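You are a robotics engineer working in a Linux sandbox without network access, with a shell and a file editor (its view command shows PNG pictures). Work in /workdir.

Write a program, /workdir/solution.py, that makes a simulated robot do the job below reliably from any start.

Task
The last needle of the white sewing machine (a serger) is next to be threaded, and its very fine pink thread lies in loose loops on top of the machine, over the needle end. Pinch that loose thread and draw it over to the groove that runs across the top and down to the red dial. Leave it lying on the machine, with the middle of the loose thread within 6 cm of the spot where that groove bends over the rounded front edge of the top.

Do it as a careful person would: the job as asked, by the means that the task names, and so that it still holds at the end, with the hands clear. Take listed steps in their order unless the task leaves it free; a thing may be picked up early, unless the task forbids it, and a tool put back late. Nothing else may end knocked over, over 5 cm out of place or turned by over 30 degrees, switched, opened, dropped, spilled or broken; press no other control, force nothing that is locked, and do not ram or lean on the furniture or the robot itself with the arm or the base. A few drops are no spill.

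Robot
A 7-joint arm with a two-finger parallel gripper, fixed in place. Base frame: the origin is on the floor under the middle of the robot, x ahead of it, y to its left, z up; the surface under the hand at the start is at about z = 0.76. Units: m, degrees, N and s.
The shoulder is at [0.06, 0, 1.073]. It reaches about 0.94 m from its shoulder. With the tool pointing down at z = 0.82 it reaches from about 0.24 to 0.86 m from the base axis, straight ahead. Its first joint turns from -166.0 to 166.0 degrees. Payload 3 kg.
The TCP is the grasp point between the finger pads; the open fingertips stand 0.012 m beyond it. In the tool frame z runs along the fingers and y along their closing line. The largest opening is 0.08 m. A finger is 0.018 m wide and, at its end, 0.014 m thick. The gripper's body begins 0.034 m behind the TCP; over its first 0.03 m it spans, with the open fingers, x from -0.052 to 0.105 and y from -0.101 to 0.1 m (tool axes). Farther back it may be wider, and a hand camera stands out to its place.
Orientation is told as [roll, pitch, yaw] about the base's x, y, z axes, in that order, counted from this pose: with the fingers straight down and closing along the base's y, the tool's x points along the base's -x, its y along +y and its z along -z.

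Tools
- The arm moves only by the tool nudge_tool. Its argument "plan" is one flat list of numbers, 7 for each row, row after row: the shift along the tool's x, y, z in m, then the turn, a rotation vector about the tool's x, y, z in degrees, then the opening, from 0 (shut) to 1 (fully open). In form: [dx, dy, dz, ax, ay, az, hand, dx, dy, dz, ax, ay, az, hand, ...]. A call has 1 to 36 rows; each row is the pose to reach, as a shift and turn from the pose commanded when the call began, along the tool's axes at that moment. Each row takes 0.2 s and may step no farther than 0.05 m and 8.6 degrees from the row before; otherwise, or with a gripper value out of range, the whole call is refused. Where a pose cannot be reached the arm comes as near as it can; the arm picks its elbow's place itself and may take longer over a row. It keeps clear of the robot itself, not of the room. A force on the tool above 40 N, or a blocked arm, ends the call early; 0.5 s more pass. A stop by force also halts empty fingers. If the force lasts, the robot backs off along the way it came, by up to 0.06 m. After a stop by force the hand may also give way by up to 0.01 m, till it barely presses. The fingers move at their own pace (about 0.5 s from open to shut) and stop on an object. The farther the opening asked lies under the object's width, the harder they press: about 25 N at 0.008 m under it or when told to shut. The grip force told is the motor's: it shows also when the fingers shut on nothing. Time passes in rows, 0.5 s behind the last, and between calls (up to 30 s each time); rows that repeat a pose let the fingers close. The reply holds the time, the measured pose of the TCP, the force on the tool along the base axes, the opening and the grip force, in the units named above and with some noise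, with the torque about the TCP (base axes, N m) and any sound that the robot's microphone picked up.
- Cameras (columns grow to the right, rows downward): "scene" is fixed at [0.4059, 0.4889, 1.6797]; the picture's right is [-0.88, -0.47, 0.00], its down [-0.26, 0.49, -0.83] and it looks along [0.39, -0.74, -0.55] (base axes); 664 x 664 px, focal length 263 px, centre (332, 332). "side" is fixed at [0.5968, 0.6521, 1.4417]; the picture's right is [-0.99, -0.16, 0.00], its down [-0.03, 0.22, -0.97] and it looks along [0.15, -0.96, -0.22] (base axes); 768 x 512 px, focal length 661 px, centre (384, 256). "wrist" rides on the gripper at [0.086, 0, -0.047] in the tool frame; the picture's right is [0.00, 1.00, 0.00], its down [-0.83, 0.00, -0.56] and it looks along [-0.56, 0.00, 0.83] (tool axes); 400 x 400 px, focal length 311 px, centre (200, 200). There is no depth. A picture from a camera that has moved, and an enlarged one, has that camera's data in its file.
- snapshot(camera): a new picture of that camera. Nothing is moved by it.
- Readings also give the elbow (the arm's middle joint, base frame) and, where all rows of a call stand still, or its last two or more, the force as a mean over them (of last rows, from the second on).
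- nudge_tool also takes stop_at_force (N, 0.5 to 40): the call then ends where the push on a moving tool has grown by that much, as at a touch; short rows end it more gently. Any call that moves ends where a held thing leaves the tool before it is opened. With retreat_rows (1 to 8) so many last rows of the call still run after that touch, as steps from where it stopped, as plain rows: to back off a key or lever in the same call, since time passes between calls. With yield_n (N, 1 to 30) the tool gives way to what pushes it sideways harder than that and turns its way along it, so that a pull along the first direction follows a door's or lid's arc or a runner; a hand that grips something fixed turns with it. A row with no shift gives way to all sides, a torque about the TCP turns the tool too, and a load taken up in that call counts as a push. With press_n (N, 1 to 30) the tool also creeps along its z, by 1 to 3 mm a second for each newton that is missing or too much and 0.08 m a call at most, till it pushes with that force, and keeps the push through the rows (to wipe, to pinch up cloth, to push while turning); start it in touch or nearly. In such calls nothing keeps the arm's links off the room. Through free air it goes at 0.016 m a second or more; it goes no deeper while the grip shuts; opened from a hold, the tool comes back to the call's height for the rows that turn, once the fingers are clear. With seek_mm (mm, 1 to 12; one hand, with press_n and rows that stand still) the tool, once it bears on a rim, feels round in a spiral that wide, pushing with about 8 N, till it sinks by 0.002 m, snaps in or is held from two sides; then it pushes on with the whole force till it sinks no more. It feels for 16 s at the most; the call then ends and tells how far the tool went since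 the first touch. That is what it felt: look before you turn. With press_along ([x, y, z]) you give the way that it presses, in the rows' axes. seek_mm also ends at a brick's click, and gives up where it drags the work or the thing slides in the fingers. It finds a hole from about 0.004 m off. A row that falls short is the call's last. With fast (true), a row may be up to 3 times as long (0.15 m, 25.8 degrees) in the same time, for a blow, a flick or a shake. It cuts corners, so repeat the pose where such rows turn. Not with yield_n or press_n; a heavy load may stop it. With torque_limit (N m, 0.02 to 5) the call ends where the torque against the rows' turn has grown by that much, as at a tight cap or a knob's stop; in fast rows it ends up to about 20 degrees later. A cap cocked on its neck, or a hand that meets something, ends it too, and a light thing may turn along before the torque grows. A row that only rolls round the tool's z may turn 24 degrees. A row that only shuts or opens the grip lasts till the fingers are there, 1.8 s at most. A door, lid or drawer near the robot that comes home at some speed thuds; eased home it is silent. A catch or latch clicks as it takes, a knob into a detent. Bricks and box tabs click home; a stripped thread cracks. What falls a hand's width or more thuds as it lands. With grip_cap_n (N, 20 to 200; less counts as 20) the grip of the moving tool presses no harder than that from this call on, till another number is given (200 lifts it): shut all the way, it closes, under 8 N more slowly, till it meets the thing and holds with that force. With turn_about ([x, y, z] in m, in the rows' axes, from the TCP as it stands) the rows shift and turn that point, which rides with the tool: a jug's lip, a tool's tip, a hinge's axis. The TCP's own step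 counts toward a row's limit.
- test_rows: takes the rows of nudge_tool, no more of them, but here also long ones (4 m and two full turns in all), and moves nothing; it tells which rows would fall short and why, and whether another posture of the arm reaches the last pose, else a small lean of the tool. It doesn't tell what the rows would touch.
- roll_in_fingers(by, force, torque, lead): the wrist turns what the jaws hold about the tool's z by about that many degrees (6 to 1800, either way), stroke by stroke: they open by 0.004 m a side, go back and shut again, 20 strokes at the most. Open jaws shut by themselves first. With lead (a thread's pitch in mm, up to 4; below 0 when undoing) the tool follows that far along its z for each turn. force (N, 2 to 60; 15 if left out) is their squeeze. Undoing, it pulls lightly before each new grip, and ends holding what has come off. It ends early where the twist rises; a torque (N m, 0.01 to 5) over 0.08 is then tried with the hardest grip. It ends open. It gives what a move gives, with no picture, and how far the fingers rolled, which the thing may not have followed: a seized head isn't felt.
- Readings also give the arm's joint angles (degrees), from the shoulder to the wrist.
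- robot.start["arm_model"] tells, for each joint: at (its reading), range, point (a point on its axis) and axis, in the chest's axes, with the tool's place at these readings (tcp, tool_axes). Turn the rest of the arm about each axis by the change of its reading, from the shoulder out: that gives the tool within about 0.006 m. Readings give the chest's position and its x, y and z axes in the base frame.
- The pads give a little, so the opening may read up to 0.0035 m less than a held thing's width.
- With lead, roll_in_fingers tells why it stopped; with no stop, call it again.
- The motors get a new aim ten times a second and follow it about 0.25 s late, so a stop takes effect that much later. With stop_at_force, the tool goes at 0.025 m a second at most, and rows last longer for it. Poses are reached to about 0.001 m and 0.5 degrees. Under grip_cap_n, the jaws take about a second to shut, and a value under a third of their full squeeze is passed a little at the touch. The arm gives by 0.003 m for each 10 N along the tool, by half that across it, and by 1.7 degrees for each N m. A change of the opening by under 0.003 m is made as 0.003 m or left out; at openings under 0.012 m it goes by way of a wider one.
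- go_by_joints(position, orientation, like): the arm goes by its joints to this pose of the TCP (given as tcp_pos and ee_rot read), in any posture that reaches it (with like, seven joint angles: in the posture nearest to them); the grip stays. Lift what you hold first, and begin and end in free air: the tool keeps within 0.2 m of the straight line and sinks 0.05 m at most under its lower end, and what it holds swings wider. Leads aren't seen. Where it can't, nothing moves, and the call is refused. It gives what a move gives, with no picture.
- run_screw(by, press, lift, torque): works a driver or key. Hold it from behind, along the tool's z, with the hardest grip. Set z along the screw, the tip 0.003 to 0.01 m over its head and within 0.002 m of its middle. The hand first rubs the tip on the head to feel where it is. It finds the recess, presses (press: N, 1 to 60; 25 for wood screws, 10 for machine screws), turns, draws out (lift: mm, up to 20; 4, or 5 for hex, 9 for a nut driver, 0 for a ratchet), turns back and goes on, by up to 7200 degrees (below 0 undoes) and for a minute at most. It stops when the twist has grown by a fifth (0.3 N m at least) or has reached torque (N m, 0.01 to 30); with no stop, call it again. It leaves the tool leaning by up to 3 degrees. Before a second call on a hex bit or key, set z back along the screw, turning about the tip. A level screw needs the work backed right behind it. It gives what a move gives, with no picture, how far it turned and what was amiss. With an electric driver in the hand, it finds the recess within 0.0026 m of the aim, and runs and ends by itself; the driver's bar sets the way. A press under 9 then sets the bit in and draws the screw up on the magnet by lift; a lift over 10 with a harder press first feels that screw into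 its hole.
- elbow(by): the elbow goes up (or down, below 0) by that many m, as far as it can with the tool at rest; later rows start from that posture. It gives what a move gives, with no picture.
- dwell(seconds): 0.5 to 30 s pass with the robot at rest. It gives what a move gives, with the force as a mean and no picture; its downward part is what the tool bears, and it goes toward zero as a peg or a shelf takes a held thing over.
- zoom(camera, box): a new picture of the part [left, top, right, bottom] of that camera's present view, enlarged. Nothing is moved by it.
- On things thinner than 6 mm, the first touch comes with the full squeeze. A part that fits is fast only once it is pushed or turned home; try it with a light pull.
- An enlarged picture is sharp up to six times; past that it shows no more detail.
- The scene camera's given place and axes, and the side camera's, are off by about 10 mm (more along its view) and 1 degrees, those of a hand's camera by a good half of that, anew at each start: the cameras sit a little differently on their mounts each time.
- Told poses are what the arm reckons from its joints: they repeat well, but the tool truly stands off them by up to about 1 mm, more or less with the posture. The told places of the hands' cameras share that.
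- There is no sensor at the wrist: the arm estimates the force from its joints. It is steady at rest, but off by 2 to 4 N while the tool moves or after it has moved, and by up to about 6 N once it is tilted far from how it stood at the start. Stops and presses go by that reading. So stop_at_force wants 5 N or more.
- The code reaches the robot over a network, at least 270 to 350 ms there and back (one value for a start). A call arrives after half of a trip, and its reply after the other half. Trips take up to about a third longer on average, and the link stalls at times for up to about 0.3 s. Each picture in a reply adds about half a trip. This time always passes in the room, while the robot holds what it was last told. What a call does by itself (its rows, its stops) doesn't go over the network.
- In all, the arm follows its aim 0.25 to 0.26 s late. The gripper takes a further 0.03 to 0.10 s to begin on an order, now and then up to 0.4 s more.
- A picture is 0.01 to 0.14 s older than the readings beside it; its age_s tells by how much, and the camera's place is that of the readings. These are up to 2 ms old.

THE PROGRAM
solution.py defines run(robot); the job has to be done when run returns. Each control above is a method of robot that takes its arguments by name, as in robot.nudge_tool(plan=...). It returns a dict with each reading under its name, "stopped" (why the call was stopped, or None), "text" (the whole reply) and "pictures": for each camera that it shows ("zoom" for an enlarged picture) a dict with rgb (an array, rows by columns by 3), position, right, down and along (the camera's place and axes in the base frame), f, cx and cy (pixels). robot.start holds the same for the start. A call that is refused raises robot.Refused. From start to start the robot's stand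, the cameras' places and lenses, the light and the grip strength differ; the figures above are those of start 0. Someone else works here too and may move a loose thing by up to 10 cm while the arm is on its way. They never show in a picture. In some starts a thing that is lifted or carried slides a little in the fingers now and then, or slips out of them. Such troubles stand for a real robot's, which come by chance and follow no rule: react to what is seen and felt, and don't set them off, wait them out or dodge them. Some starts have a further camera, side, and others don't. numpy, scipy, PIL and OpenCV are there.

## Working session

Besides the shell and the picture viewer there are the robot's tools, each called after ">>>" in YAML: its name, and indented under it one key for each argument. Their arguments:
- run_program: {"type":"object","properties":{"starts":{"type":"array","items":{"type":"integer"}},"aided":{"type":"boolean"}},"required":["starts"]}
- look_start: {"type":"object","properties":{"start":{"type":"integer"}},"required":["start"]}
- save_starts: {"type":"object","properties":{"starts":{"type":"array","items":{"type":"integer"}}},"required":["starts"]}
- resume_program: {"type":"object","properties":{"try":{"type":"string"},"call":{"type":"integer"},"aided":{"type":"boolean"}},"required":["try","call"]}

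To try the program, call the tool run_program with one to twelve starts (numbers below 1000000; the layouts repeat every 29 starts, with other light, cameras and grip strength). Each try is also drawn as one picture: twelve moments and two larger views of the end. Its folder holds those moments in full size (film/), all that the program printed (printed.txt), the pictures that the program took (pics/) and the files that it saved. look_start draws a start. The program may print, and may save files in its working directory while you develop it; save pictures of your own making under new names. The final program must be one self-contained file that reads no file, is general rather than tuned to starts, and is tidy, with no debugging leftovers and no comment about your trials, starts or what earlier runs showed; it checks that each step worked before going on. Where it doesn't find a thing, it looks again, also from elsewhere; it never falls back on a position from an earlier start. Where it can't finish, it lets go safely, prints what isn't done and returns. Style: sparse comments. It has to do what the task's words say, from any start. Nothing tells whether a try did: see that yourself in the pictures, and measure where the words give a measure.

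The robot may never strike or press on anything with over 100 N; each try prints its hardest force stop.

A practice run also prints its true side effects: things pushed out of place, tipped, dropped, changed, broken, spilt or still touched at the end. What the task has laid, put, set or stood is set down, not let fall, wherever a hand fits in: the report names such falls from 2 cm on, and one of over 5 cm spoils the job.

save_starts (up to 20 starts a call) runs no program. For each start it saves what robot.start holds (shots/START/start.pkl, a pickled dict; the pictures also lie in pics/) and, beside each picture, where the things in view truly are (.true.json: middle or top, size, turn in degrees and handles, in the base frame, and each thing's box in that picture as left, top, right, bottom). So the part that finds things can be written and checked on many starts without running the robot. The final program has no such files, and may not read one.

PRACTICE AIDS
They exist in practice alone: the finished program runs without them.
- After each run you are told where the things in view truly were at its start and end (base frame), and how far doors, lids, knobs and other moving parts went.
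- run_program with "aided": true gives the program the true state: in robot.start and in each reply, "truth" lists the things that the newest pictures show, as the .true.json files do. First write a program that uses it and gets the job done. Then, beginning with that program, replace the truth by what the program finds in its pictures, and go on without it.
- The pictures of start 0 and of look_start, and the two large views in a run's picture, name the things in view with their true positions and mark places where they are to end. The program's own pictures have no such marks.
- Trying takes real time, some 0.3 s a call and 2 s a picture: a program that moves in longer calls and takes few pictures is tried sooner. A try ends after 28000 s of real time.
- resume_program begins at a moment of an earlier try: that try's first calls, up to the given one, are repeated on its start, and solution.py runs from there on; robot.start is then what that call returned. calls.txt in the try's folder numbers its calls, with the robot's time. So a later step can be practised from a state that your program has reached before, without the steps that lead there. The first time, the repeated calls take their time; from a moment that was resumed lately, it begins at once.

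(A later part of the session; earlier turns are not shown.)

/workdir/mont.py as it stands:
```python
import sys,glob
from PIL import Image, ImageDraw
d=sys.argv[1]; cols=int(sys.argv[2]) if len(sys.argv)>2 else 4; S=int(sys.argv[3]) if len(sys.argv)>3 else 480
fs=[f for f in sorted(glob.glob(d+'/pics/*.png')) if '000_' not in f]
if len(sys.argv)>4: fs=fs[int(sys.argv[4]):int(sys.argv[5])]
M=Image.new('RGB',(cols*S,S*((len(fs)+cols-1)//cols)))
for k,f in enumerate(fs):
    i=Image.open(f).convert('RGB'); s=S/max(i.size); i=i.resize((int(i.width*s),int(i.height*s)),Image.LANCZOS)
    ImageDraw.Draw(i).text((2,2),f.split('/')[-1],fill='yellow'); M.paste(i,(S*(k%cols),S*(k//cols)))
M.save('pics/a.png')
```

```bash
cd /workdir && cat runs/016_start25/log.txt | cut -c1-230; python3 mont.py runs/016_start25 5 320
```

```text
nudge<move<find_machine<g 2.7 [0.5622, 0.0069, 1.2631] [0.0, -0.1, 0.0] F [0.4, -0.5, -0.9] op 0.0 20.8 [([0.767, 0.055, 1.075], 1.078)] 
## find_machine ([0.6938, -0.0217, 1.075], [0.001, 1.0, 0.0], [-0.0018, 0.002, -0.0012]) 0.3s
nudge<move<survey<g 6.0 [0.667, 0.026, 1.2156] [0.1, -0.1, -0.1] F [1.2, 1.0, 0.8] op 0.08 0.1 [([0.767, 0.055, 1.075], 1.078)] 
## survey (296, [0.767, 0.0573, 1.075], [0.7308, -0.0345, 1.075], 0.0987) 0.1s
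nudge<move<pinch_thread<g 12.8 [0.7342, 0.0753, 1.1463] [-0.2, -0.2, -90.2] F [-0.1, -1.6, 0.9] op 0.08 0.0 [([0.767, 0.055, 1.075], 1.078)] 
nudge<move<pinch_thread<g 14.5 [0.7645, 0.0755, 1.1027] [0.0, 0.2, -90.2] F [-0.4, -0.6, 1.1] op 0.08 0.1 [([0.767, 0.055, 1.075], 1.078)] 
nudge<touch_down<pinch_thread<g 17.7 [0.7645, 0.0756, 1.0871] [0.0, 0.2, -90.1] F [-0.1, -1.6, 1.8] op 0.0799 0.1 [([0.767, 0.055, 1.075], 1.078)] stopped in row 12: the force on the tool changed by as much as was asked; the comma
nudge<grip<pinch_thread<g 21.5 [0.7641, 0.0752, 1.087] [0.1, 0.1, -89.8] F [0.8, -0.8, 5.1] op 0.0016 0.5 [([0.767, 0.055, 1.075], 1.078)] 
## pinch_thread ([0.7639, 0.0752, 1.075], -90, 0.08) 0.2s
nudge<move<draw_over<run 23.3 [0.7617, 0.0524, 1.1032] [0.0, 0.1, -90.3] F [-0.1, 0.7, -1.4] op 0.0016 0.8 [([0.766, 0.037, 1.08], 1.092)] 
## has_thread True
nudge<move<draw_over<run 26.4 [0.7582, 0.0121, 1.1047] [0.1, 0.1, -45.8] F [0.6, 1.1, -0.6] op 0.0016 1.0 [([0.764, 0.009, 1.081], 1.094)] 
## has_thread True
nudge<move<draw_over<run 29.0 [0.7539, -0.0202, 1.1049] [0.0, 0.1, -35.3] F [1.8, 2.8, 0.1] op 0.0016 0.6 [([0.76, -0.014, 1.081], 1.094)] 
## has_thread True
nudge<move<draw_over<run 31.6 [0.7532, -0.0393, 1.093] [0.0, 0.1, -34.9] F [0.6, 2.8, 0.9] op 0.0016 1.0 [([0.759, -0.026, 1.076], 1.082)] 
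nudge<grip<let_go<run 33.3 [0.7531, -0.039, 1.0933] [0.0, 0.1, -34.9] F [0.9, 2.7, 0.9] op 0.0236 0.1 [([0.759, -0.025, 1.075], 1.078)] 
nudge<move<rise<let_go 34.7 [0.7531, -0.0392, 1.1132] [0.0, 0.1, -34.9] F [1.3, 1.6, -1.9] op 0.0236 0.1 [([0.759, -0.025, 1.075], 1.078)] 
nudge<move<rise<let_go 36.5 [0.7529, -0.039, 1.1278] [0.0, 0.1, -34.9] F [0.6, -0.2, -1.8] op 0.0236 0.2 [([0.759, -0.025, 1.075], 1.078)] 
nudge<move<survey<g 39.2 [0.6677, 0.0261, 1.2143] [-0.4, -0.4, 0.2] F [0.6, -0.5, -0.5] op 0.08 0.0 [([0.759, -0.025, 1.075], 1.078)] 
## survey (221, [0.7603, -0.0217, 1.075], [0.7308, -0.0345, 1.075], 0.0322) 0.1s
```

View /workdir/pics/a.png

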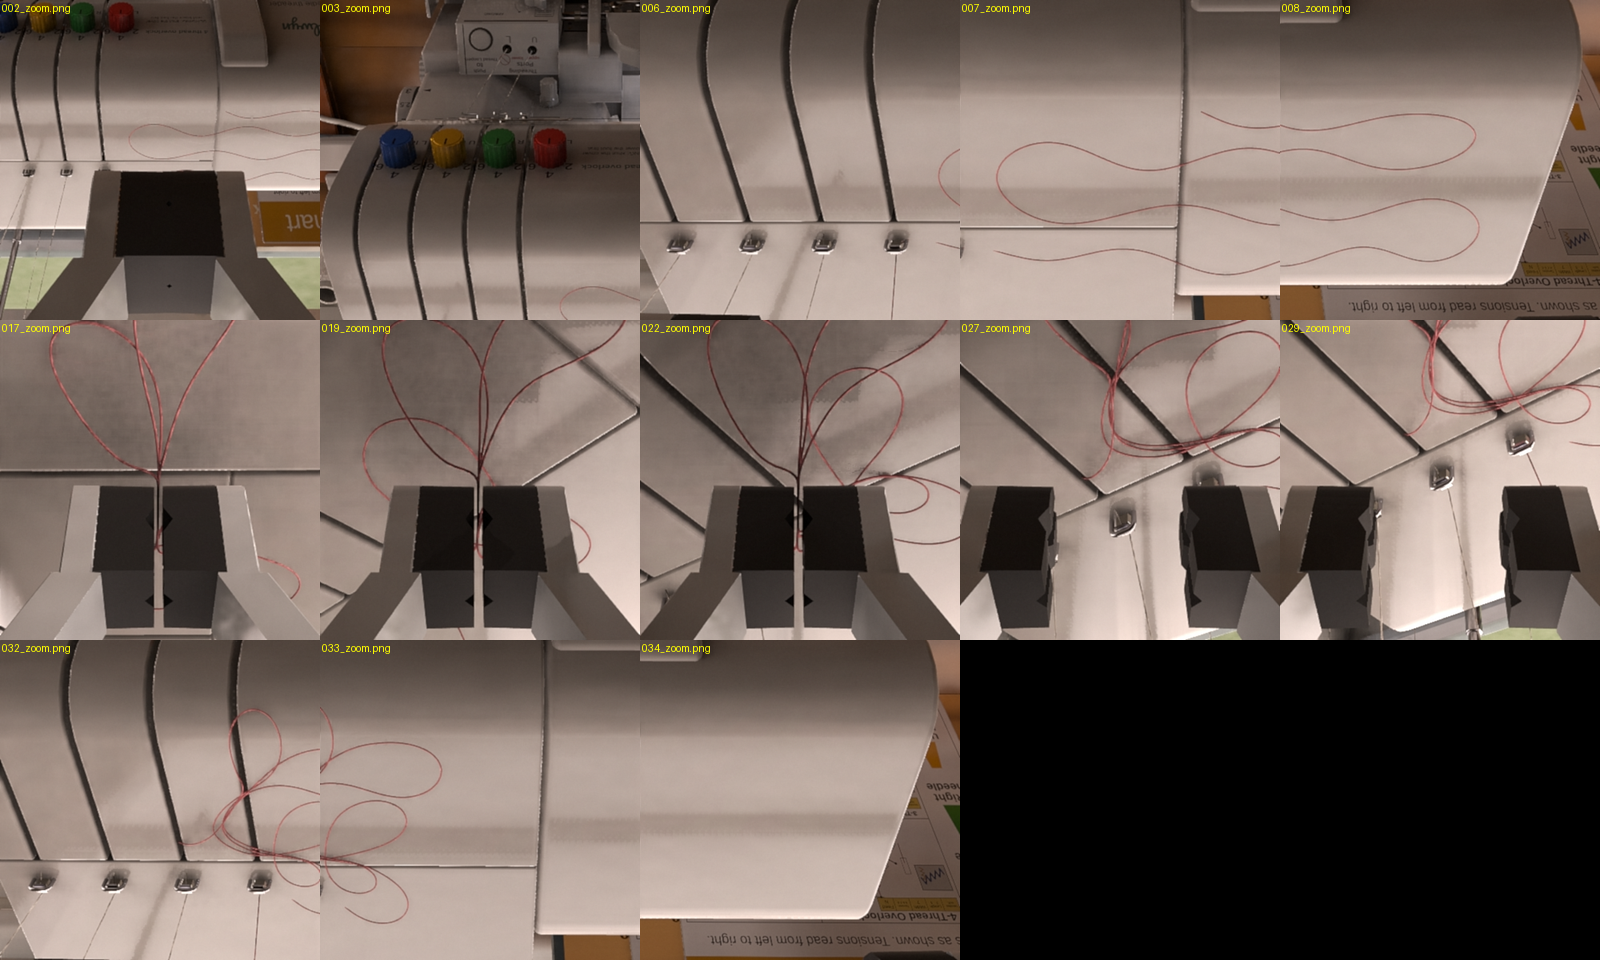

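```bash
cd /workdir && cat > summ.py <<'E'
import sys,glob,pickle,numpy as np,os
for d in sorted(glob.glob(sys.argv[1]),key=lambda s:(s.split('/')[1][:3],int(s.split('start')[1]))):
    if not os.path.exists(d+'/rec.pkl'): print(d,'no rec'); continue
    R=pickle.load(open(d+'/rec.pkl','rb'))
    tr=R[0][2].get('truth'); out=[d.split('/')[1]]
    c=np.array([t for t in tr if t['name']=='serger'][0]['centre']) if tr else None
    o=None
    for n,k,r in R:
        if n=='ret:find_machine':
            o=np.array(r[0])
            if c is not None: out.append('err'+str(np.round((o-c-[-0.105,0.03,0.0697])*1000).astype(int).tolist()))
        if n=='ret:survey': out.append('S None' if not r else f'S{r[0]}:{r[3]*1000:.0f}')
        if n=='ret:pinch_thread': out.append(f'P({(r[0][0]-o[0])*1000:.0f},{(r[0][1]-o[1])*1000:.0f},{r[1]},{r[2]})')
        if n=='ret:has_thread': out.append('H' if r else 'h')
        if n=='ret:dangles': out.append('D' if r else 'd')
        if n.startswith('nudge') and r['stopped'] and 'touch_down' not in n: out.append('!'+n.split(':')[1].split('<')[1]+':'+r['stopped'].split(': ')[1][:22])
    if c is not None:
        th=[t for n,k,r in R if isinstance(r,dict) for t in r.get('truth') or [] if t['name']=='pink thread'][-1]
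        e=np.array(th['centre'])-c-[-0.066,0.032,0.07]
        out.append(f"true {np.round(e*1000).astype(int).tolist()} d={np.linalg.norm(e)*1000:.0f} top{th['top_z']}")
    print(' '.join(out))
E
python3 summ.py 'runs/016*'
```

```text
016_start25 err[4, 0, 0] S296:99 P(70,97,-90,0.08) H H H S221:32 true [30, -5, 0] d=30 top1.078
```

>>> run_program:
  starts: [26,27,28,29,30,31,32,33,34,35,36,37]
  aided: true

```text
start 26: the program ran to its end; ended at 40 s after 28 calls; force stops 0; side effects: none; picture: runs/017_start26/film.png
truly, at the start (base frame, m): pink thread middle [0.767, 0.055, 1.075]; serger middle [0.795, -0.052, 1.005], turned -90.0 degrees
truly, at the end (base frame, m): pink thread middle [0.751, -0.024, 1.074]; serger middle [0.795, -0.052, 1.005], turned -90.0 degrees; red tension dial middle [0.691, -0.022, 1.026], turned to 0.0 degrees (shut -60.0, open 60.0); green tension dial middle [0.691, -0.049, 1.026], turned to 0.0 degrees (shut -60.0, open 60.0); yellow tension dial middle [0.691, -0.075, 1.026], turned to 0.0 degrees (shut -60.0, open 60.0); mast thread middle [0.862, -0.038, 1.158]; blue tension dial middle [0.691, -0.101, 1.026], turned to 0.0 degrees (shut -60.0, open 60.0); mast thread middle [0.862, -0.084, 1.158]; needle air button middle [0.696, 0.11, 0.983], slid to -0.0 (shut 0.0, open 0.003); foot pressure dial middle [0.758, 0.157, 1.018], turned to -0.0 degrees (shut -60.0, open 60.0); mast thread middle [0.862, -0.129, 1.158]; mast thread middle [0.862, -0.175, 1.158]; feed thread middle [0.923, -0.04, 1.066]; feed thread middle [0.926, -0.105, 1.066]; presser foot middle [0.739, 0.064, 0.887], slid to -0.0001 (shut -0.001, open 0.005); looper fine-tuning knob middle [0.749, -0.035, 0.878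], turned to 0.0 degrees (shut -90.0, open 50.0)
truly, parts that move: red tension dial turns from -60 (shut) to 60 (open) degrees: -0 at the start, -0 to -0 on the way, 0 at the end; green tension dial turns from -60 (shut) to 60 (open) degrees: -0 at the start, -0 to -0 on the way, 0 at the end; yellow tension dial turns from -60 (shut) to 60 (open) degrees: -0 at the start, -0 to -0 on the way, 0 at the end; blue tension dial turns from -60 (shut) to 60 (open) degrees: -0 at the start, -0 to -0 on the way, 0 at the end; needle air button slides from 0 (shut) to 3 (open) mm: -0 at the start, -0 to -0 on the way, -0 at the end; foot pressure dial turns from -60 (shut) to 60 (open) degrees: -0 at the start, -0 to -0 on the way, -0 at the end; presser foot slides from -1 (shut) to 5 (open) mm: -0 at the start, -0.1 to -0 on the way, -0.1 at the end; foot lever turns from -8 (shut) to 36 (open) degrees: -0 at the start, -0.6 to -0 on the way, -0.6 at the end

start 27: the program ran to its end; ended at 40 s after 28 calls; force stops 0; side effects: none; picture: runs/017_start27/film.png
truly, at the start (base frame, m): pink thread middle [0.767, 0.055, 1.075]; serger middle [0.796, -0.052, 1.005], turned -90.0 degrees
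truly, at the end (base frame, m): pink thread middle [0.753, -0.026, 1.075]; serger middle [0.796, -0.052, 1.005], turned -90.0 degrees; red tension dial middle [0.691, -0.022, 1.026], turned to -0.0 degrees (shut -60.0, open 60.0); green tension dial middle [0.691, -0.048, 1.026], turned to -0.0 degrees (shut -60.0, open 60.0); yellow tension dial middle [0.691, -0.075, 1.026], turned to -0.0 degrees (shut -60.0, open 60.0); mast thread middle [0.862, -0.038, 1.158]; blue tension dial middle [0.691, -0.101, 1.026], turned to -0.0 degrees (shut -60.0, open 60.0); mast thread middle [0.862, -0.083, 1.158]; needle air button middle [0.696, 0.11, 0.983], slid to -0.0 (shut 0.0, open 0.003); foot pressure dial middle [0.758, 0.157, 1.018], turned to -0.0 degrees (shut -60.0, open 60.0); needle bar middle [0.721, 0.062, 0.927], slid to 0.0 (shut 0.0, open 0.025); feed thread middle [0.923, -0.04, 1.066]; feed thread middle [0.926, -0.105, 1.066]; presser foot middle [0.739, 0.064, 0.887], slid to -0.0001 (shut -0.001, open 0.005); looper fine-tuning knob middle [0.749, -0.035, 0.878], turned to -0.0 degrees (shut -90.0, open 50.0); feed dog middle [0.72, 0.065, 0.869], slid to 0.0 (shut -0.003, open 0.003)
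truly, parts that move: red tension dial turns from -60 (shut) to 60 (open) degrees: -0 at the start, -0 to -0 on the way, -0 at the end; green tension dial turns from -60 (shut) to 60 (open) degrees: -0 at the start, -0 to -0 on the way, -0 at the end; yellow tension dial turns from -60 (shut) to 60 (open) degrees: -0 at the start, -0 to -0 on the way, -0 at the end; blue tension dial turns from -60 (shut) to 60 (open) degrees: -0 at the start, -0 to -0 on the way, -0 at the end; needle air button slides from 0 (shut) to 3 (open) mm: -0 at the start, -0 to -0 on the way, -0 at the end; foot pressure dial turns from -60 (shut) to 60 (open) degrees: -0 at the start, -0 to -0 on the way, -0 at the end; needle bar slides from 0 (shut) to 25 (open) mm: 0 at the start, 0 to 0 on the way, 0 at the end; presser foot slides from -1 (shut) to 5 (open) mm: -0 at the start, -0.1 to -0 on the way, -0.1 at the end

start 28: the program ran to its end; ended at 100 s after 70 calls; force stops 0; side effects: none; picture: runs/017_start28/film.png
truly, at the start (base frame, m): pink thread middle [0.767, 0.055, 1.075]; serger middle [0.796, -0.052, 1.005], turned -90.0 degrees
truly, at the end (base frame, m): pink thread middle [0.704, 0.012, 0.894]; serger middle [0.796, -0.052, 1.005], turned -90.0 degrees; red tension dial middle [0.691, -0.022, 1.026], turned to 0.0 degrees (shut -60.0, open 60.0); green tension dial middle [0.691, -0.048, 1.026], turned to 0.0 degrees (shut -60.0, open 60.0); mast thread middle [0.862, -0.038, 1.158]; yellow tension dial middle [0.691, -0.075, 1.026], turned to 0.0 degrees (shut -60.0, open 60.0); blue tension dial middle [0.691, -0.101, 1.026], turned to 0.0 degrees (shut -60.0, open 60.0); mast thread middle [0.862, -0.083, 1.158];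 needle air button middle [0.696, 0.11, 0.983], slid to -0.0 (shut 0.0, open 0.003); foot pressure dial middle [0.758, 0.157, 1.018], turned to -0.0 degrees (shut -60.0, open 60.0); mast thread middle [0.862, -0.129, 1.158]; mast thread middle [0.862, -0.175, 1.158]; feed thread middle [0.923, -0.04, 1.066]; feed thread middle [0.926, -0.105, 1.066]; presser foot middle [0.739, 0.064, 0.887], slid to -0.0002 (shut -0.001, open 0.005); looper fine-tuning knob middle [0.749, -0.035, 0.878], turned to 0.0 degrees (shut -90.0, open 50.0)
truly, parts that move: red tension dial turns from -60 (shut) to 60 (open) degrees: -0 at the start, -0 to -0 on the way, 0 at the end; green tension dial turns from -60 (shut) to 60 (open) degrees: -0 at the start, -0 to -0 on the way, 0 at the end; yellow tension dial turns from -60 (shut) to 60 (open) degrees: -0 at the start, -0 to -0 on the way, 0 at the end; blue tension dial turns from -60 (shut) to 60 (open) degrees: -0 at the start, -0 to -0 on the way, 0 at the end; needle air button slides from 0 (shut) to 3 (open) mm: -0 at the start, -0 to -0 on the way, -0 at the end; foot pressure dial turns from -60 (shut) to 60 (open) degrees: -0 at the start, -0 to -0 on the way, -0 at the end; presser foot slides from -1 (shut) to 5 (open) mm: -0 at the start, -0.2 to -0 on the way, -0.2 at the end; foot lever turns from -8 (shut) to 36 (open) degrees: -0 at the start, -1.5 to -0 on the way, -1.5 at the end

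start 29: the program ran to its end; ended at 41 s after 28 calls; force stops 0; side effects: none; picture: runs/017_start29/film.png
truly, at the start (base frame, m): pink thread middle [0.817, 0.005, 1.075]; serger middle [0.846, -0.102, 1.005], turned -90.0 degrees
truly, at the end (base frame, m): pink thread middle [0.81, -0.071, 1.075]; serger middle [0.846, -0.102, 1.005], turned -90.0 degrees; red tension dial middle [0.741, -0.072, 1.026], turned to -0.0 degrees (shut -60.0, open 60.0); green tension dial middle [0.741, -0.098, 1.026], turned to -0.0 degrees (shut -60.0, open 60.0); yellow tension dial middle [0.741, -0.125, 1.026], turned to -0.0 degrees (shut -60.0, open 60.0); mast thread middle [0.912, -0.088, 1.158]; blue tension dial middle [0.741, -0.151, 1.026], turned to -0.0 degrees (shut -60.0, open 60.0); mast thread middle [0.912, -0.133, 1.158]; needle air button middle [0.746, 0.06, 0.983], slid to -0.0 (shut 0.0, open 0.003); foot pressure dial middle [0.808, 0.107, 1.018], turned to 0.0 degrees (shut -60.0, open 60.0); mast thread middle [0.912, -0.179, 1.158]; mast thread middle [0.912, -0.225, 1.158]; needle bar middle [0.771, 0.012, 0.927], slid to 0.0 (shut 0.0, open 0.025); feed thread middle [0.973, -0.09, 1.066]; feed thread middle [0.976, -0.155, 1.066]; presser foot middle [0.789, 0.014, 0.887], slid to -0.0001 (shut -0.001, open 0.005)
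truly, parts that move: red tension dial turns from -60 (shut) to 60 (open) degrees: -0 at the start, -0 to -0 on the way, -0 at the end; green tension dial turns from -60 (shut) to 60 (open) degrees: -0 at the start, -0 to -0 on the way, -0 at the end; yellow tension dial turns from -60 (shut) to 60 (open) degrees: -0 at the start, -0 to -0 on the way, -0 at the end; blue tension dial turns from -60 (shut) to 60 (open) degrees: -0 at the start, -0 to -0 on the way, -0 at the end; needle air button slides from 0 (shut) to 3 (open) mm: -0 at the start, -0 to -0 on the way, -0 at the end; foot pressure dial turns from -60 (shut) to 60 (open) degrees: -0 at the start, -0 to -0 on the way, 0 at the end; needle bar slides from 0 (shut) to 25 (open) mm: 0 at the start, 0 to 0 on the way, 0 at the end; foot lever turns from -8 (shut) to 36 (open) degrees: -0 at the start, -0.6 to -0 on the way, -0.6 at the end

start 30: the program ran to its end; ended at 38 s after 28 calls; force stops 0; side effects: none; picture: runs/017_start30/film.png
truly, at the start (base frame, m): pink thread middle [0.767, 0.105, 1.075]; serger middle [0.796, -0.002, 1.005], turned -90.0 degrees
truly, at the end (base frame, m): pink thread middle [0.756, 0.029, 1.075]; serger middle [0.796, -0.002, 1.005], turned -90.0 degrees; red tension dial middle [0.691, 0.028, 1.026], turned to 0.0 degrees (shut -60.0, open 60.0); green tension dial middle [0.691, 0.002, 1.026], turned to 0.0 degrees (shut -60.0, open 60.0); mast thread middle [0.862, 0.012, 1.158]; yellow tension dial middle [0.691, -0.025, 1.026], turned to 0.0 degrees (shut -60.0, open 60.0); blue tension dial middle [0.691, -0.051, 1.026], turned to 0.0 degrees (shut -60.0, open 60.0); mast thread middle [0.862, -0.033, 1.158]; needle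 air button middle [0.696, 0.16, 0.983], slid to -0.0 (shut 0.0, open 0.003); foot pressure dial middle [0.758, 0.207, 1.018], turned to -0.0 degrees (shut -60.0, open 60.0); mast thread middle [0.862, -0.079, 1.158]; mast thread middle [0.862, -0.125, 1.158]; feed thread middle [0.923, 0.01, 1.066]; feed thread middle [0.926, -0.055, 1.066]; presser foot middle [0.739, 0.114, 0.887], slid to -0.0001 (shut -0.001, open 0.005); feed dog middle [0.72, 0.115, 0.869], slid to 0.0 (shut -0.003, open 0.003)
truly, parts that move: red tension dial turns from -60 (shut) to 60 (open) degrees: -0 at the start, -0 to -0 on the way, 0 at the end; green tension dial turns from -60 (shut) to 60 (open) degrees: -0 at the start, -0 to -0 on the way, 0 at the end; yellow tension dial turns from -60 (shut) to 60 (open) degrees: -0 at the start, -0 to -0 on the way, 0 at the end; blue tension dial turns from -60 (shut) to 60 (open) degrees: -0 at the start, -0 to -0 on the way, 0 at the end; needle air button slides from 0 (shut) to 3 (open) mm: -0 at the start, -0 to -0 on the way, -0 at the end; foot pressure dial turns from -60 (shut) to 60 (open) degrees: -0 at the start, -0 to -0 on the way, -0 at the end; presser foot slides from -1 (shut) to 5 (open) mm: -0 at the start, -0.1 to -0 on the way, -0.1 at the end; foot lever turns from -8 (shut) to 36 (open) degrees: -0 at the start, -0.5 to -0 on the way, -0.5 at the end

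start 31: the program ran to its end; ended at 74 s after 49 calls; force stops 0; side effects: none; picture: runs/017_start31/film.png
truly, at the start (base frame, m): pink thread middle [0.767, 0.055, 1.075]; serger middle [0.796, -0.052, 1.005], turned -90.0 degrees
truly, at the end (base frame, m): pink thread middle [0.752, -0.024, 1.075]; serger middle [0.796, -0.052, 1.005], turned -90.0 degrees; red tension dial middle [0.691, -0.022, 1.026], turned to -0.0 degrees (shut -60.0, open 60.0); green tension dial middle [0.691, -0.048, 1.026], turned to -0.0 degrees (shut -60.0, open 60.0); yellow tension dial middle [0.691, -0.075, 1.026], turned to -0.0 degrees (shut -60.0, open 60.0); mast thread middle [0.862, -0.038, 1.158]; blue tension dial middle [0.691, -0.101, 1.026], turned to -0.0 degrees (shut -60.0, open 60.0); mast thread middle [0.862, -0.083, 1.158]; needle air button middle [0.696, 0.11, 0.983], slid to -0.0 (shut 0.0, open 0.003); foot pressure dial middle [0.758, 0.157, 1.018], turned to 0.0 degrees (shut -60.0, open 60.0); mast thread middle [0.862, -0.129, 1.158]; mast thread middle [0.862, -0.175, 1.158]; feed thread middle [0.923, -0.04, 1.066]; feed thread middle [0.926, -0.105, 1.066]; presser foot middle [0.739, 0.064, 0.887], slid to -0.0001 (shut -0.001, open 0.005); looper fine-tuning knob middle [0.749, -0.035, 0.878], turned to -0.0 degrees (shut -90.0, open 50.0)
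truly, parts that move: red tension dial turns from -60 (shut) to 60 (open) degrees: -0 at the start, -0 to -0 on the way, -0 at the end; green tension dial turns from -60 (shut) to 60 (open) degrees: -0 at the start, -0 to -0 on the way, -0 at the end; yellow tension dial turns from -60 (shut) to 60 (open) degrees: -0 at the start, -0 to -0 on the way, -0 at the end; blue tension dial turns from -60 (shut) to 60 (open) degrees: -0 at the start, -0 to -0 on the way, -0 at the end; needle air button slides from 0 (shut) to 3 (open) mm: -0 at the start, -0 to -0 on the way, -0 at the end; foot pressure dial turns from -60 (shut) to 60 (open) degrees: -0 at the start, -0 to -0 on the way, 0 at the end; foot lever turns from -8 (shut) to 36 (open) degrees: -0 at the start, -0.7 to -0 on the way, -0.7 at the end; presser foot slides from -1 (shut) to 5 (open) mm: -0 at the start, -0.1 to -0 on the way, -0.1 at the end

start 32: the program ran to its end; ended at 39 s after 28 calls; force stops 0; side effects: none; picture: runs/017_start32/film.png
truly, at the start (base frame, m): pink thread middle [0.817, 0.005, 1.075]; serger middle [0.845, -0.102, 1.005], turned -90.0 degrees
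truly, at the end (base frame, m): pink thread middle [0.803, -0.058, 1.075]; serger middle [0.845, -0.102, 1.005], turned -90.0 degrees; red tension dial middle [0.741, -0.072, 1.026], turned to 0.0 degrees (shut -60.0, open 60.0); green tension dial middle [0.741, -0.099, 1.026], turned to 0.0 degrees (shut -60.0, open 60.0); yellow tension dial middle [0.741, -0.125, 1.026], turned to 0.0 degrees (shut -60.0, open 60.0); mast thread middle [0.912, -0.088, 1.158]; blue tension dial middle [0.741, -0.151, 1.026], turned to 0.0 degrees (shut -60.0, open 60.0); mast thread middle [0.912, -0.134, 1.158]; needle air button middle [0.746, 0.06, 0.983], slid to -0.0 (shut 0.0, open 0.003); foot pressure dial middle [0.808, 0.107, 1.018], turned to -0.0 degrees (shut -60.0, open 60.0); mast thread middle [0.912, -0.179, 1.158]; feed thread middle [0.973, -0.09, 1.066]; feed thread middle [0.976, -0.155, 1.066]; presser foot middle [0.789, 0.014, 0.887], slid to -0.0001 (shut -0.001, open 0.005); feed dog middle [0.77, 0.015, 0.869], slid to 0.0 (shut -0.003, open 0.003); looper fine-tuning knob middle [0.799, -0.085, 0.878], turned to 0.0 degrees (shut -90.0, open 50.0)
truly, parts that move: red tension dial turns from -60 (shut) to 60 (open) degrees: -0 at the start, -0 to -0 on the way, 0 at the end; green tension dial turns from -60 (shut) to 60 (open) degrees: -0 at the start, -0 to -0 on the way, 0 at the end; yellow tension dial turns from -60 (shut) to 60 (open) degrees: -0 at the start, -0 to -0 on the way, 0 at the end; blue tension dial turns from -60 (shut) to 60 (open) degrees: -0 at the start, -0 to -0 on the way, 0 at the end; needle air button slides from 0 (shut) to 3 (open) mm: -0 at the start, -0 to -0 on the way, -0 at the end; foot pressure dial turns from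 -60 (shut) to 60 (open) degrees: -0 at the start, -0 to -0 on the way, -0 at the end; stitch width dial turns from -60 (shut) to 60 (open) degrees: 0 at the start, 0 to 0 on the way, 0 at the end; presser foot slides from -1 (shut) to 5 (open) mm: -0 at the start, -0.1 to -0 on the way, -0.1 at the end

start 33: the program ran to its end; ended at 38 s after 28 calls; force stops 0; side effects: none; picture: runs/017_start33/film.png
truly, at the start (base frame, m): pink thread middle [0.767, 0.105, 1.075]; serger middle [0.796, -0.002, 1.005], turned -90.0 degrees
truly, at the end (base frame, m): pink thread middle [0.749, 0.018, 1.073]; serger middle [0.796, -0.002, 1.005], turned -90.0 degrees; red tension dial middle [0.691, 0.028, 1.026], turned to 0.0 degrees (shut -60.0, open 60.0); green tension dial middle [0.691, 0.002, 1.026], turned to 0.0 degrees (shut -60.0, open 60.0); yellow tension dial middle [0.691, -0.025, 1.026], turned to 0.0 degrees (shut -60.0, open 60.0); mast thread middle [0.862, 0.012, 1.158]; blue tension dial middle [0.691, -0.051, 1.026], turned to 0.0 degrees (shut -60.0, open 60.0); mast thread middle [0.862, -0.033, 1.158]; needle air button middle [0.696, 0.16, 0.983], slid to -0.0 (shut 0.0, open 0.003); foot pressure dial middle [0.758, 0.207, 1.018], turned to -0.0 degrees (shut -60.0, open 60.0); mast thread middle [0.862, -0.079, 1.158]; mast thread middle [0.862, -0.125, 1.158]; feed thread middle [0.923, 0.01, 1.066]; feed thread middle [0.926, -0.055, 1.066]; presser foot middle [0.739, 0.114, 0.887], slid to -0.0001 (shut -0.001, open 0.005); looper fine-tuning knob middle [0.749, 0.015, 0.878], turned to 0.0 degrees (shut -90.0, open 50.0)
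truly, parts that move: red tension dial turns from -60 (shut) to 60 (open) degrees: -0 at the start, -0 to -0 on the way, 0 at the end; green tension dial turns from -60 (shut) to 60 (open) degrees: -0 at the start, -0 to -0 on the way, 0 at the end; yellow tension dial turns from -60 (shut) to 60 (open) degrees: -0 at the start, -0 to -0 on the way, 0 at the end; blue tension dial turns from -60 (shut) to 60 (open) degrees: -0 at the start, -0 to -0 on the way, 0 at the end; needle air button slides from 0 (shut) to 3 (open) mm: -0 at the start, -0 to -0 on the way, -0 at the end; foot pressure dial turns from -60 (shut) to 60 (open) degrees: -0 at the start, -0 to -0 on the way, -0 at the end; presser foot slides from -1 (shut) to 5 (open) mm: -0 at the start, -0.1 to -0 on the way, -0.1 at the end; foot lever turns from -8 (shut) to 36 (open) degrees: -0 at the start, -0.5 to -0 on the way, -0.5 at the end

start 34: the program ran to its end; ended at 39 s after 28 calls; force stops 0; side effects: none; picture: runs/017_start34/film.png
truly, at the start (base frame, m): pink thread middle [0.767, 0.055, 1.075]; serger middle [0.795, -0.052, 1.005], turned -90.0 degrees
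truly, at the end (base frame, m): pink thread middle [0.751, -0.022, 1.075]; serger middle [0.795, -0.052, 1.005], turned -90.0 degrees; red tension dial middle [0.691, -0.022, 1.026], turned to -0.0 degrees (shut -60.0, open 60.0); green tension dial middle [0.691, -0.049, 1.026], turned to -0.0 degrees (shut -60.0, open 60.0); yellow tension dial middle [0.691, -0.075, 1.026], turned to -0.0 degrees (shut -60.0, open 60.0); mast thread middle [0.862, -0.038, 1.158]; blue tension dial middle [0.691, -0.101, 1.026], turned to -0.0 degrees (shut -60.0, open 60.0); mast thread middle [0.862, -0.084, 1.158]; needle air button middle [0.696, 0.11, 0.983], slid to -0.0 (shut 0.0, open 0.003); foot pressure dial middle [0.758, 0.157, 1.018], turned to -0.0 degrees (shut -60.0, open 60.0); mast thread middle [0.862, -0.129, 1.158]; mast thread middle [0.862, -0.175, 1.158]; feed thread middle [0.923, -0.04, 1.066]; feed thread middle [0.926, -0.105, 1.066]; presser foot middle [0.739, 0.064, 0.887], slid to -0.0001 (shut -0.001, open 0.005); looper fine-tuning knob middle [0.749, -0.035, 0.878], turned to -0.0 degrees (shut -90.0, open 50.0)
truly, parts that move: red tension dial turns from -60 (shut) to 60 (open) degrees: -0 at the start, -0 to -0 on the way, -0 at the end; green tension dial turns from -60 (shut) to 60 (open) degrees: -0 at the start, -0 to -0 on the way, -0 at the end; yellow tension dial turns from -60 (shut) to 60 (open) degrees: -0 at the start, -0 to -0 on the way, -0 at the end; blue tension dial turns from -60 (shut) to 60 (open) degrees: -0 at the start, -0 to -0 on the way, -0 at the end; needle air button slides from 0 (shut) to 3 (open) mm: -0 at the start, -0 to -0 on the way, -0 at the end; foot pressure dial turns from -60 (shut) to 60 (open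) degrees: -0 at the start, -0 to -0 on the way, -0 at the end; presser foot slides from -1 (shut) to 5 (open) mm: -0 at the start, -0.1 to -0 on the way, -0.1 at the end; foot lever turns from -8 (shut) to 36 (open) degrees: -0 at the start, -0.6 to -0 on the way, -0.6 at the end

start 35: the program ran to its end; ended at 39 s after 28 calls; force stops 0; side effects: none; picture: runs/017_start35/film.png
truly, at the start (base frame, m): pink thread middle [0.817, 0.005, 1.075]; serger middle [0.846, -0.102, 1.005], turned -90.0 degrees
truly, at the end (base frame, m): pink thread middle [0.807, -0.076, 1.075]; serger middle [0.846, -0.102, 1.005], turned -90.0 degrees; red tension dial middle [0.741, -0.072, 1.026], turned to 0.0 degrees (shut -60.0, open 60.0); green tension dial middle [0.741, -0.098, 1.026], turned to 0.0 degrees (shut -60.0, open 60.0); yellow tension dial middle [0.741, -0.125, 1.026], turned to 0.0 degrees (shut -60.0, open 60.0); mast thread middle [0.912, -0.088, 1.158]; blue tension dial middle [0.741, -0.151, 1.026], turned to 0.0 degrees (shut -60.0, open 60.0); mast thread middle [0.912, -0.133, 1.158]; needle air button middle [0.746, 0.06, 0.983], slid to -0.0 (shut 0.0, open 0.003); foot pressure dial middle [0.808, 0.107, 1.018], turned to -0.0 degrees (shut -60.0, open 60.0); mast thread middle [0.912, -0.179, 1.158]; mast thread middle [0.912, -0.225, 1.158]; feed thread middle [0.973, -0.09, 1.066]; feed thread middle [0.976, -0.155, 1.066]; presser foot middle [0.789, 0.014, 0.887], slid to -0.0001 (shut -0.001, open 0.005); looper fine-tuning knob middle [0.799, -0.085, 0.878], turned to 0.0 degrees (shut -90.0, open 50.0)
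truly, parts that move: red tension dial turns from -60 (shut) to 60 (open) degrees: -0 at the start, -0 to -0 on the way, 0 at the end; green tension dial turns from -60 (shut) to 60 (open) degrees: -0 at the start, -0 to -0 on the way, 0 at the end; yellow tension dial turns from -60 (shut) to 60 (open) degrees: -0 at the start, -0 to -0 on the way, 0 at the end; blue tension dial turns from -60 (shut) to 60 (open) degrees: -0 at the start, -0 to -0 on the way, 0 at the end; needle air button slides from 0 (shut) to 3 (open) mm: -0 at the start, -0 to -0 on the way, -0 at the end; foot pressure dial turns from -60 (shut) to 60 (open) degrees: -0 at the start, -0 to -0 on the way, -0 at the end; presser foot slides from -1 (shut) to 5 (open) mm: -0 at the start, -0.1 to -0 on the way, -0.1 at the end; foot lever turns from -8 (shut) to 36 (open) degrees: -0 at the start, -0.5 to -0 on the way, -0.5 at the end

start 36: the program ran to its end; ended at 39 s after 28 calls; force stops 0; side effects: none; picture: runs/017_start36/film.png
truly, at the start (base frame, m): pink thread middle [0.767, 0.105, 1.075]; serger middle [0.796, -0.002, 1.005], turned -90.0 degrees
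truly, at the end (base frame, m): pink thread middle [0.736, 0.033, 1.07]; serger middle [0.796, -0.002, 1.005], turned -90.0 degrees; red tension dial middle [0.691, 0.028, 1.026], turned to -0.0 degrees (shut -60.0, open 60.0); green tension dial middle [0.691, 0.002, 1.026], turned to -0.0 degrees (shut -60.0, open 60.0); mast thread middle [0.862, 0.012, 1.158]; yellow tension dial middle [0.691, -0.025, 1.026], turned to -0.0 degrees (shut -60.0, open 60.0); blue tension dial middle [0.691, -0.051, 1.026], turned to -0.0 degrees (shut -60.0, open 60.0); mast thread middle [0.862, -0.033, 1.158]; needle air button middle [0.696, 0.16, 0.983], slid to -0.0 (shut 0.0, open 0.003); foot pressure dial middle [0.758, 0.207, 1.018], turned to -0.0 degrees (shut -60.0, open 60.0); mast thread middle [0.862, -0.079, 1.158]; mast thread middle [0.862, -0.125, 1.158]; feed thread middle [0.923, 0.01, 1.066]; feed thread middle [0.926, -0.055, 1.066]; presser foot middle [0.739, 0.114, 0.887], slid to -0.0001 (shut -0.001, open 0.005); looper fine-tuning knob middle [0.749, 0.015, 0.878], turned to -0.0 degrees (shut -90.0, open 50.0)
truly, parts that move: red tension dial turns from -60 (shut) to 60 (open) degrees: -0 at the start, -0 to -0 on the way, -0 at the end; green tension dial turns from -60 (shut) to 60 (open) degrees: -0 at the start, -0 to -0 on the way, -0 at the end; yellow tension dial turns from -60 (shut) to 60 (open) degrees: -0 at the start, -0 to -0 on the way, -0 at the end; blue tension dial turns from -60 (shut) to 60 (open) degrees: -0 at the start, -0 to -0 on the way, -0 at the end; needle air button slides from 0 (shut) to 3 (open) mm: -0 at the start, -0 to -0 on the way, -0 at the end; foot pressure dial turns from -60 (shut) to 60 (open) degrees: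 -0 at the start, -0 to -0 on the way, -0 at the end; stitch width dial turns from -60 (shut) to 60 (open) degrees: 0 at the start, 0 to 0 on the way, 0 at the end; presser foot slides from -1 (shut) to 5 (open) mm: -0 at the start, -0.1 to -0 on the way, -0.1 at the end

start 37: the program ran to its end; ended at 73 s after 49 calls; force stops 0; side effects: none; picture: runs/017_start37/film.png
truly, at the start (base frame, m): pink thread middle [0.767, 0.055, 1.075]; serger middle [0.795, -0.052, 1.005], turned -90.0 degrees
truly, at the end (base frame, m): pink thread middle [0.703, 0.048, 0.976]; serger middle [0.795, -0.052, 1.005], turned -90.0 degrees; red tension dial middle [0.691, -0.022, 1.026], turned to -0.0 degrees (shut -60.0, open 60.0); green tension dial middle [0.691, -0.049, 1.026], turned to 0.0 degrees (shut -60.0, open 60.0); yellow tension dial middle [0.691, -0.075, 1.026], turned to 0.0 degrees (shut -60.0, open 60.0); mast thread middle [0.862, -0.038, 1.158]; blue tension dial middle [0.691, -0.101, 1.026], turned to 0.0 degrees (shut -60.0, open 60.0); mast thread middle [0.862, -0.084, 1.158]; needle air button middle [0.696, 0.11, 0.983], slid to -0.0 (shut 0.0, open 0.003); foot pressure dial middle [0.758, 0.157, 1.018], turned to 0.0 degrees (shut -60.0, open 60.0); mast thread middle [0.862, -0.129, 1.158]; mast thread middle [0.862, -0.175, 1.158]; feed thread middle [0.923, -0.04, 1.066]; feed thread middle [0.926, -0.105, 1.066]; presser foot middle [0.739, 0.064, 0.887], slid to -0.0002 (shut -0.001, open 0.005); feed dog middle [0.72, 0.065, 0.869], slid to 0.0 (shut -0.003, open 0.003)
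truly, parts that move: red tension dial turns from -60 (shut) to 60 (open) degrees: -0 at the start, -0 to -0 on the way, -0 at the end; green tension dial turns from -60 (shut) to 60 (open) degrees: -0 at the start, -0 to -0 on the way, 0 at the end; yellow tension dial turns from -60 (shut) to 60 (open) degrees: -0 at the start, -0 to -0 on the way, 0 at the end; blue tension dial turns from -60 (shut) to 60 (open) degrees: -0 at the start, -0 to -0 on the way, 0 at the end; needle air button slides from 0 (shut) to 3 (open) mm: -0 at the start, -0 to -0 on the way, -0 at the end; foot pressure dial turns from -60 (shut) to 60 (open) degrees: -0 at the start, -0 to -0 on the way, 0 at the end; presser foot slides from -1 (shut) to 5 (open) mm: -0 at the start, -0.2 to -0 on the way, -0.2 at the end; foot lever turns from -8 (shut) to 36 (open) degrees: -0 at the start, -1.2 to -0 on the way, -1.2 at the end
```

```bash
cd /workdir && python3 summ.py 'runs/017*'; cat > ml.py <<'E'
import sys,pickle,numpy as np,cv2
# python3 ml.py size cols run:filter:from:to ...
size,cols=int(sys.argv[1]),int(sys.argv[2]); ims=[]
for spec in sys.argv[3:]:
    d,f,a,b=(spec.split(':')+['','',''])[:4]
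    R=pickle.load(open(f'runs/{d}/rec.pkl','rb'))
    P=[(i,n,r) for i,(n,k,r) in enumerate(R) if n.startswith(('zoom','snap')) and any(x in n for x in f.split(','))]
    for i,n,r in P[int(a or 0):int(b or 999)]:
        im=list(r['pictures'].values())[0]['rgb']; im=np.clip(im*(170/np.percentile(im,80)),0,255).astype(np.uint8)
        im=cv2.resize(im,(size,size),interpolation=cv2.INTER_AREA); cv2.putText(im,f"{d.split('start')[1]}#{i}",(2,12),0,.45,(255,255,0)); ims.append(im)
while len(ims)%cols: ims.append(ims[0]*0)
cv2.imwrite('pics/a.png',np.vstack([np.hstack(ims[i:i+cols]) for i in range(0,len(ims),cols)])[...,::-1])
E
python3 ml.py 200 8 017_start28:has,let_go,survey:3:19 017_start37:has,let_go,survey:3:19 017_start31:has,let_go,survey:3:19 017_start36:has,let_go,survey:3:11
```

```text
017_start26 err[-2, -1, -1] S275:98 P(72,90,-90,0.08) H H H S198:24 true [22, -4, -1] d=22 top1.078
017_start27 err[0, -1, 2] S287:97 P(70,97,-90,0.08) H H H S208:24 true [23, -6, 0] d=24 top1.078
017_start28 err[0, -1, 2] S317:98 P(71,100,-90,0.08) H H H S189:106 P(71,120,-15,0.08) h h h S77:52 P(55,32,-15,0.03) h H h S51:26 true [-26, 32, -181] d=186 top1.078
017_start29 err[-2, 2, 1] S280:99 P(68,108,-90,0.08) h H H S207:34 true [30, -1, 0] d=30 top1.078
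017_start30 err[2, 3, -7] S292:102 P(76,81,-90,0.08) h H H S204:28 true [26, -1, 0] d=26 top1.078
017_start31 err[-2, -3, -1] S259:101 P(74,96,-90,0.08) H H H S250:52 P(80,124,-90,0.08) h h h S221:36 true [22, -4, 0] d=22 top1.078
017_start32 err[0, 2, 2] S294:100 P(73,97,-90,0.08) H H H S229:39 true [24, 12, 0] d=27 top1.078
017_start33 err[-3, -3, -2] S285:98 P(74,92,-90,0.08) H h h S175:19 true [19, -12, -2] d=23 top1.078
017_start34 err[0, 0, -2] S299:92 P(73,93,-90,0.08) H H H S210:24 true [22, -2, 0] d=22 top1.078
017_start35 err[-1, -2, 1] S281:99 P(70,101,-90,0.08) H H H S177:31 true [27, -6, 0] d=28 top1.078
017_start36 err[1, 1, -3] S290:99 P(73,93,-90,0.08) H H H S177:19 true [6, 3, -5] d=8 top1.078
017_start37 err[-15, -1, 10] S284:97 P(74,97,-90,0.08) H H H S196:89 P(62,129,-40,0.08) h h h S51:27 true [-26, 68, -99] d=123 top1.078
```

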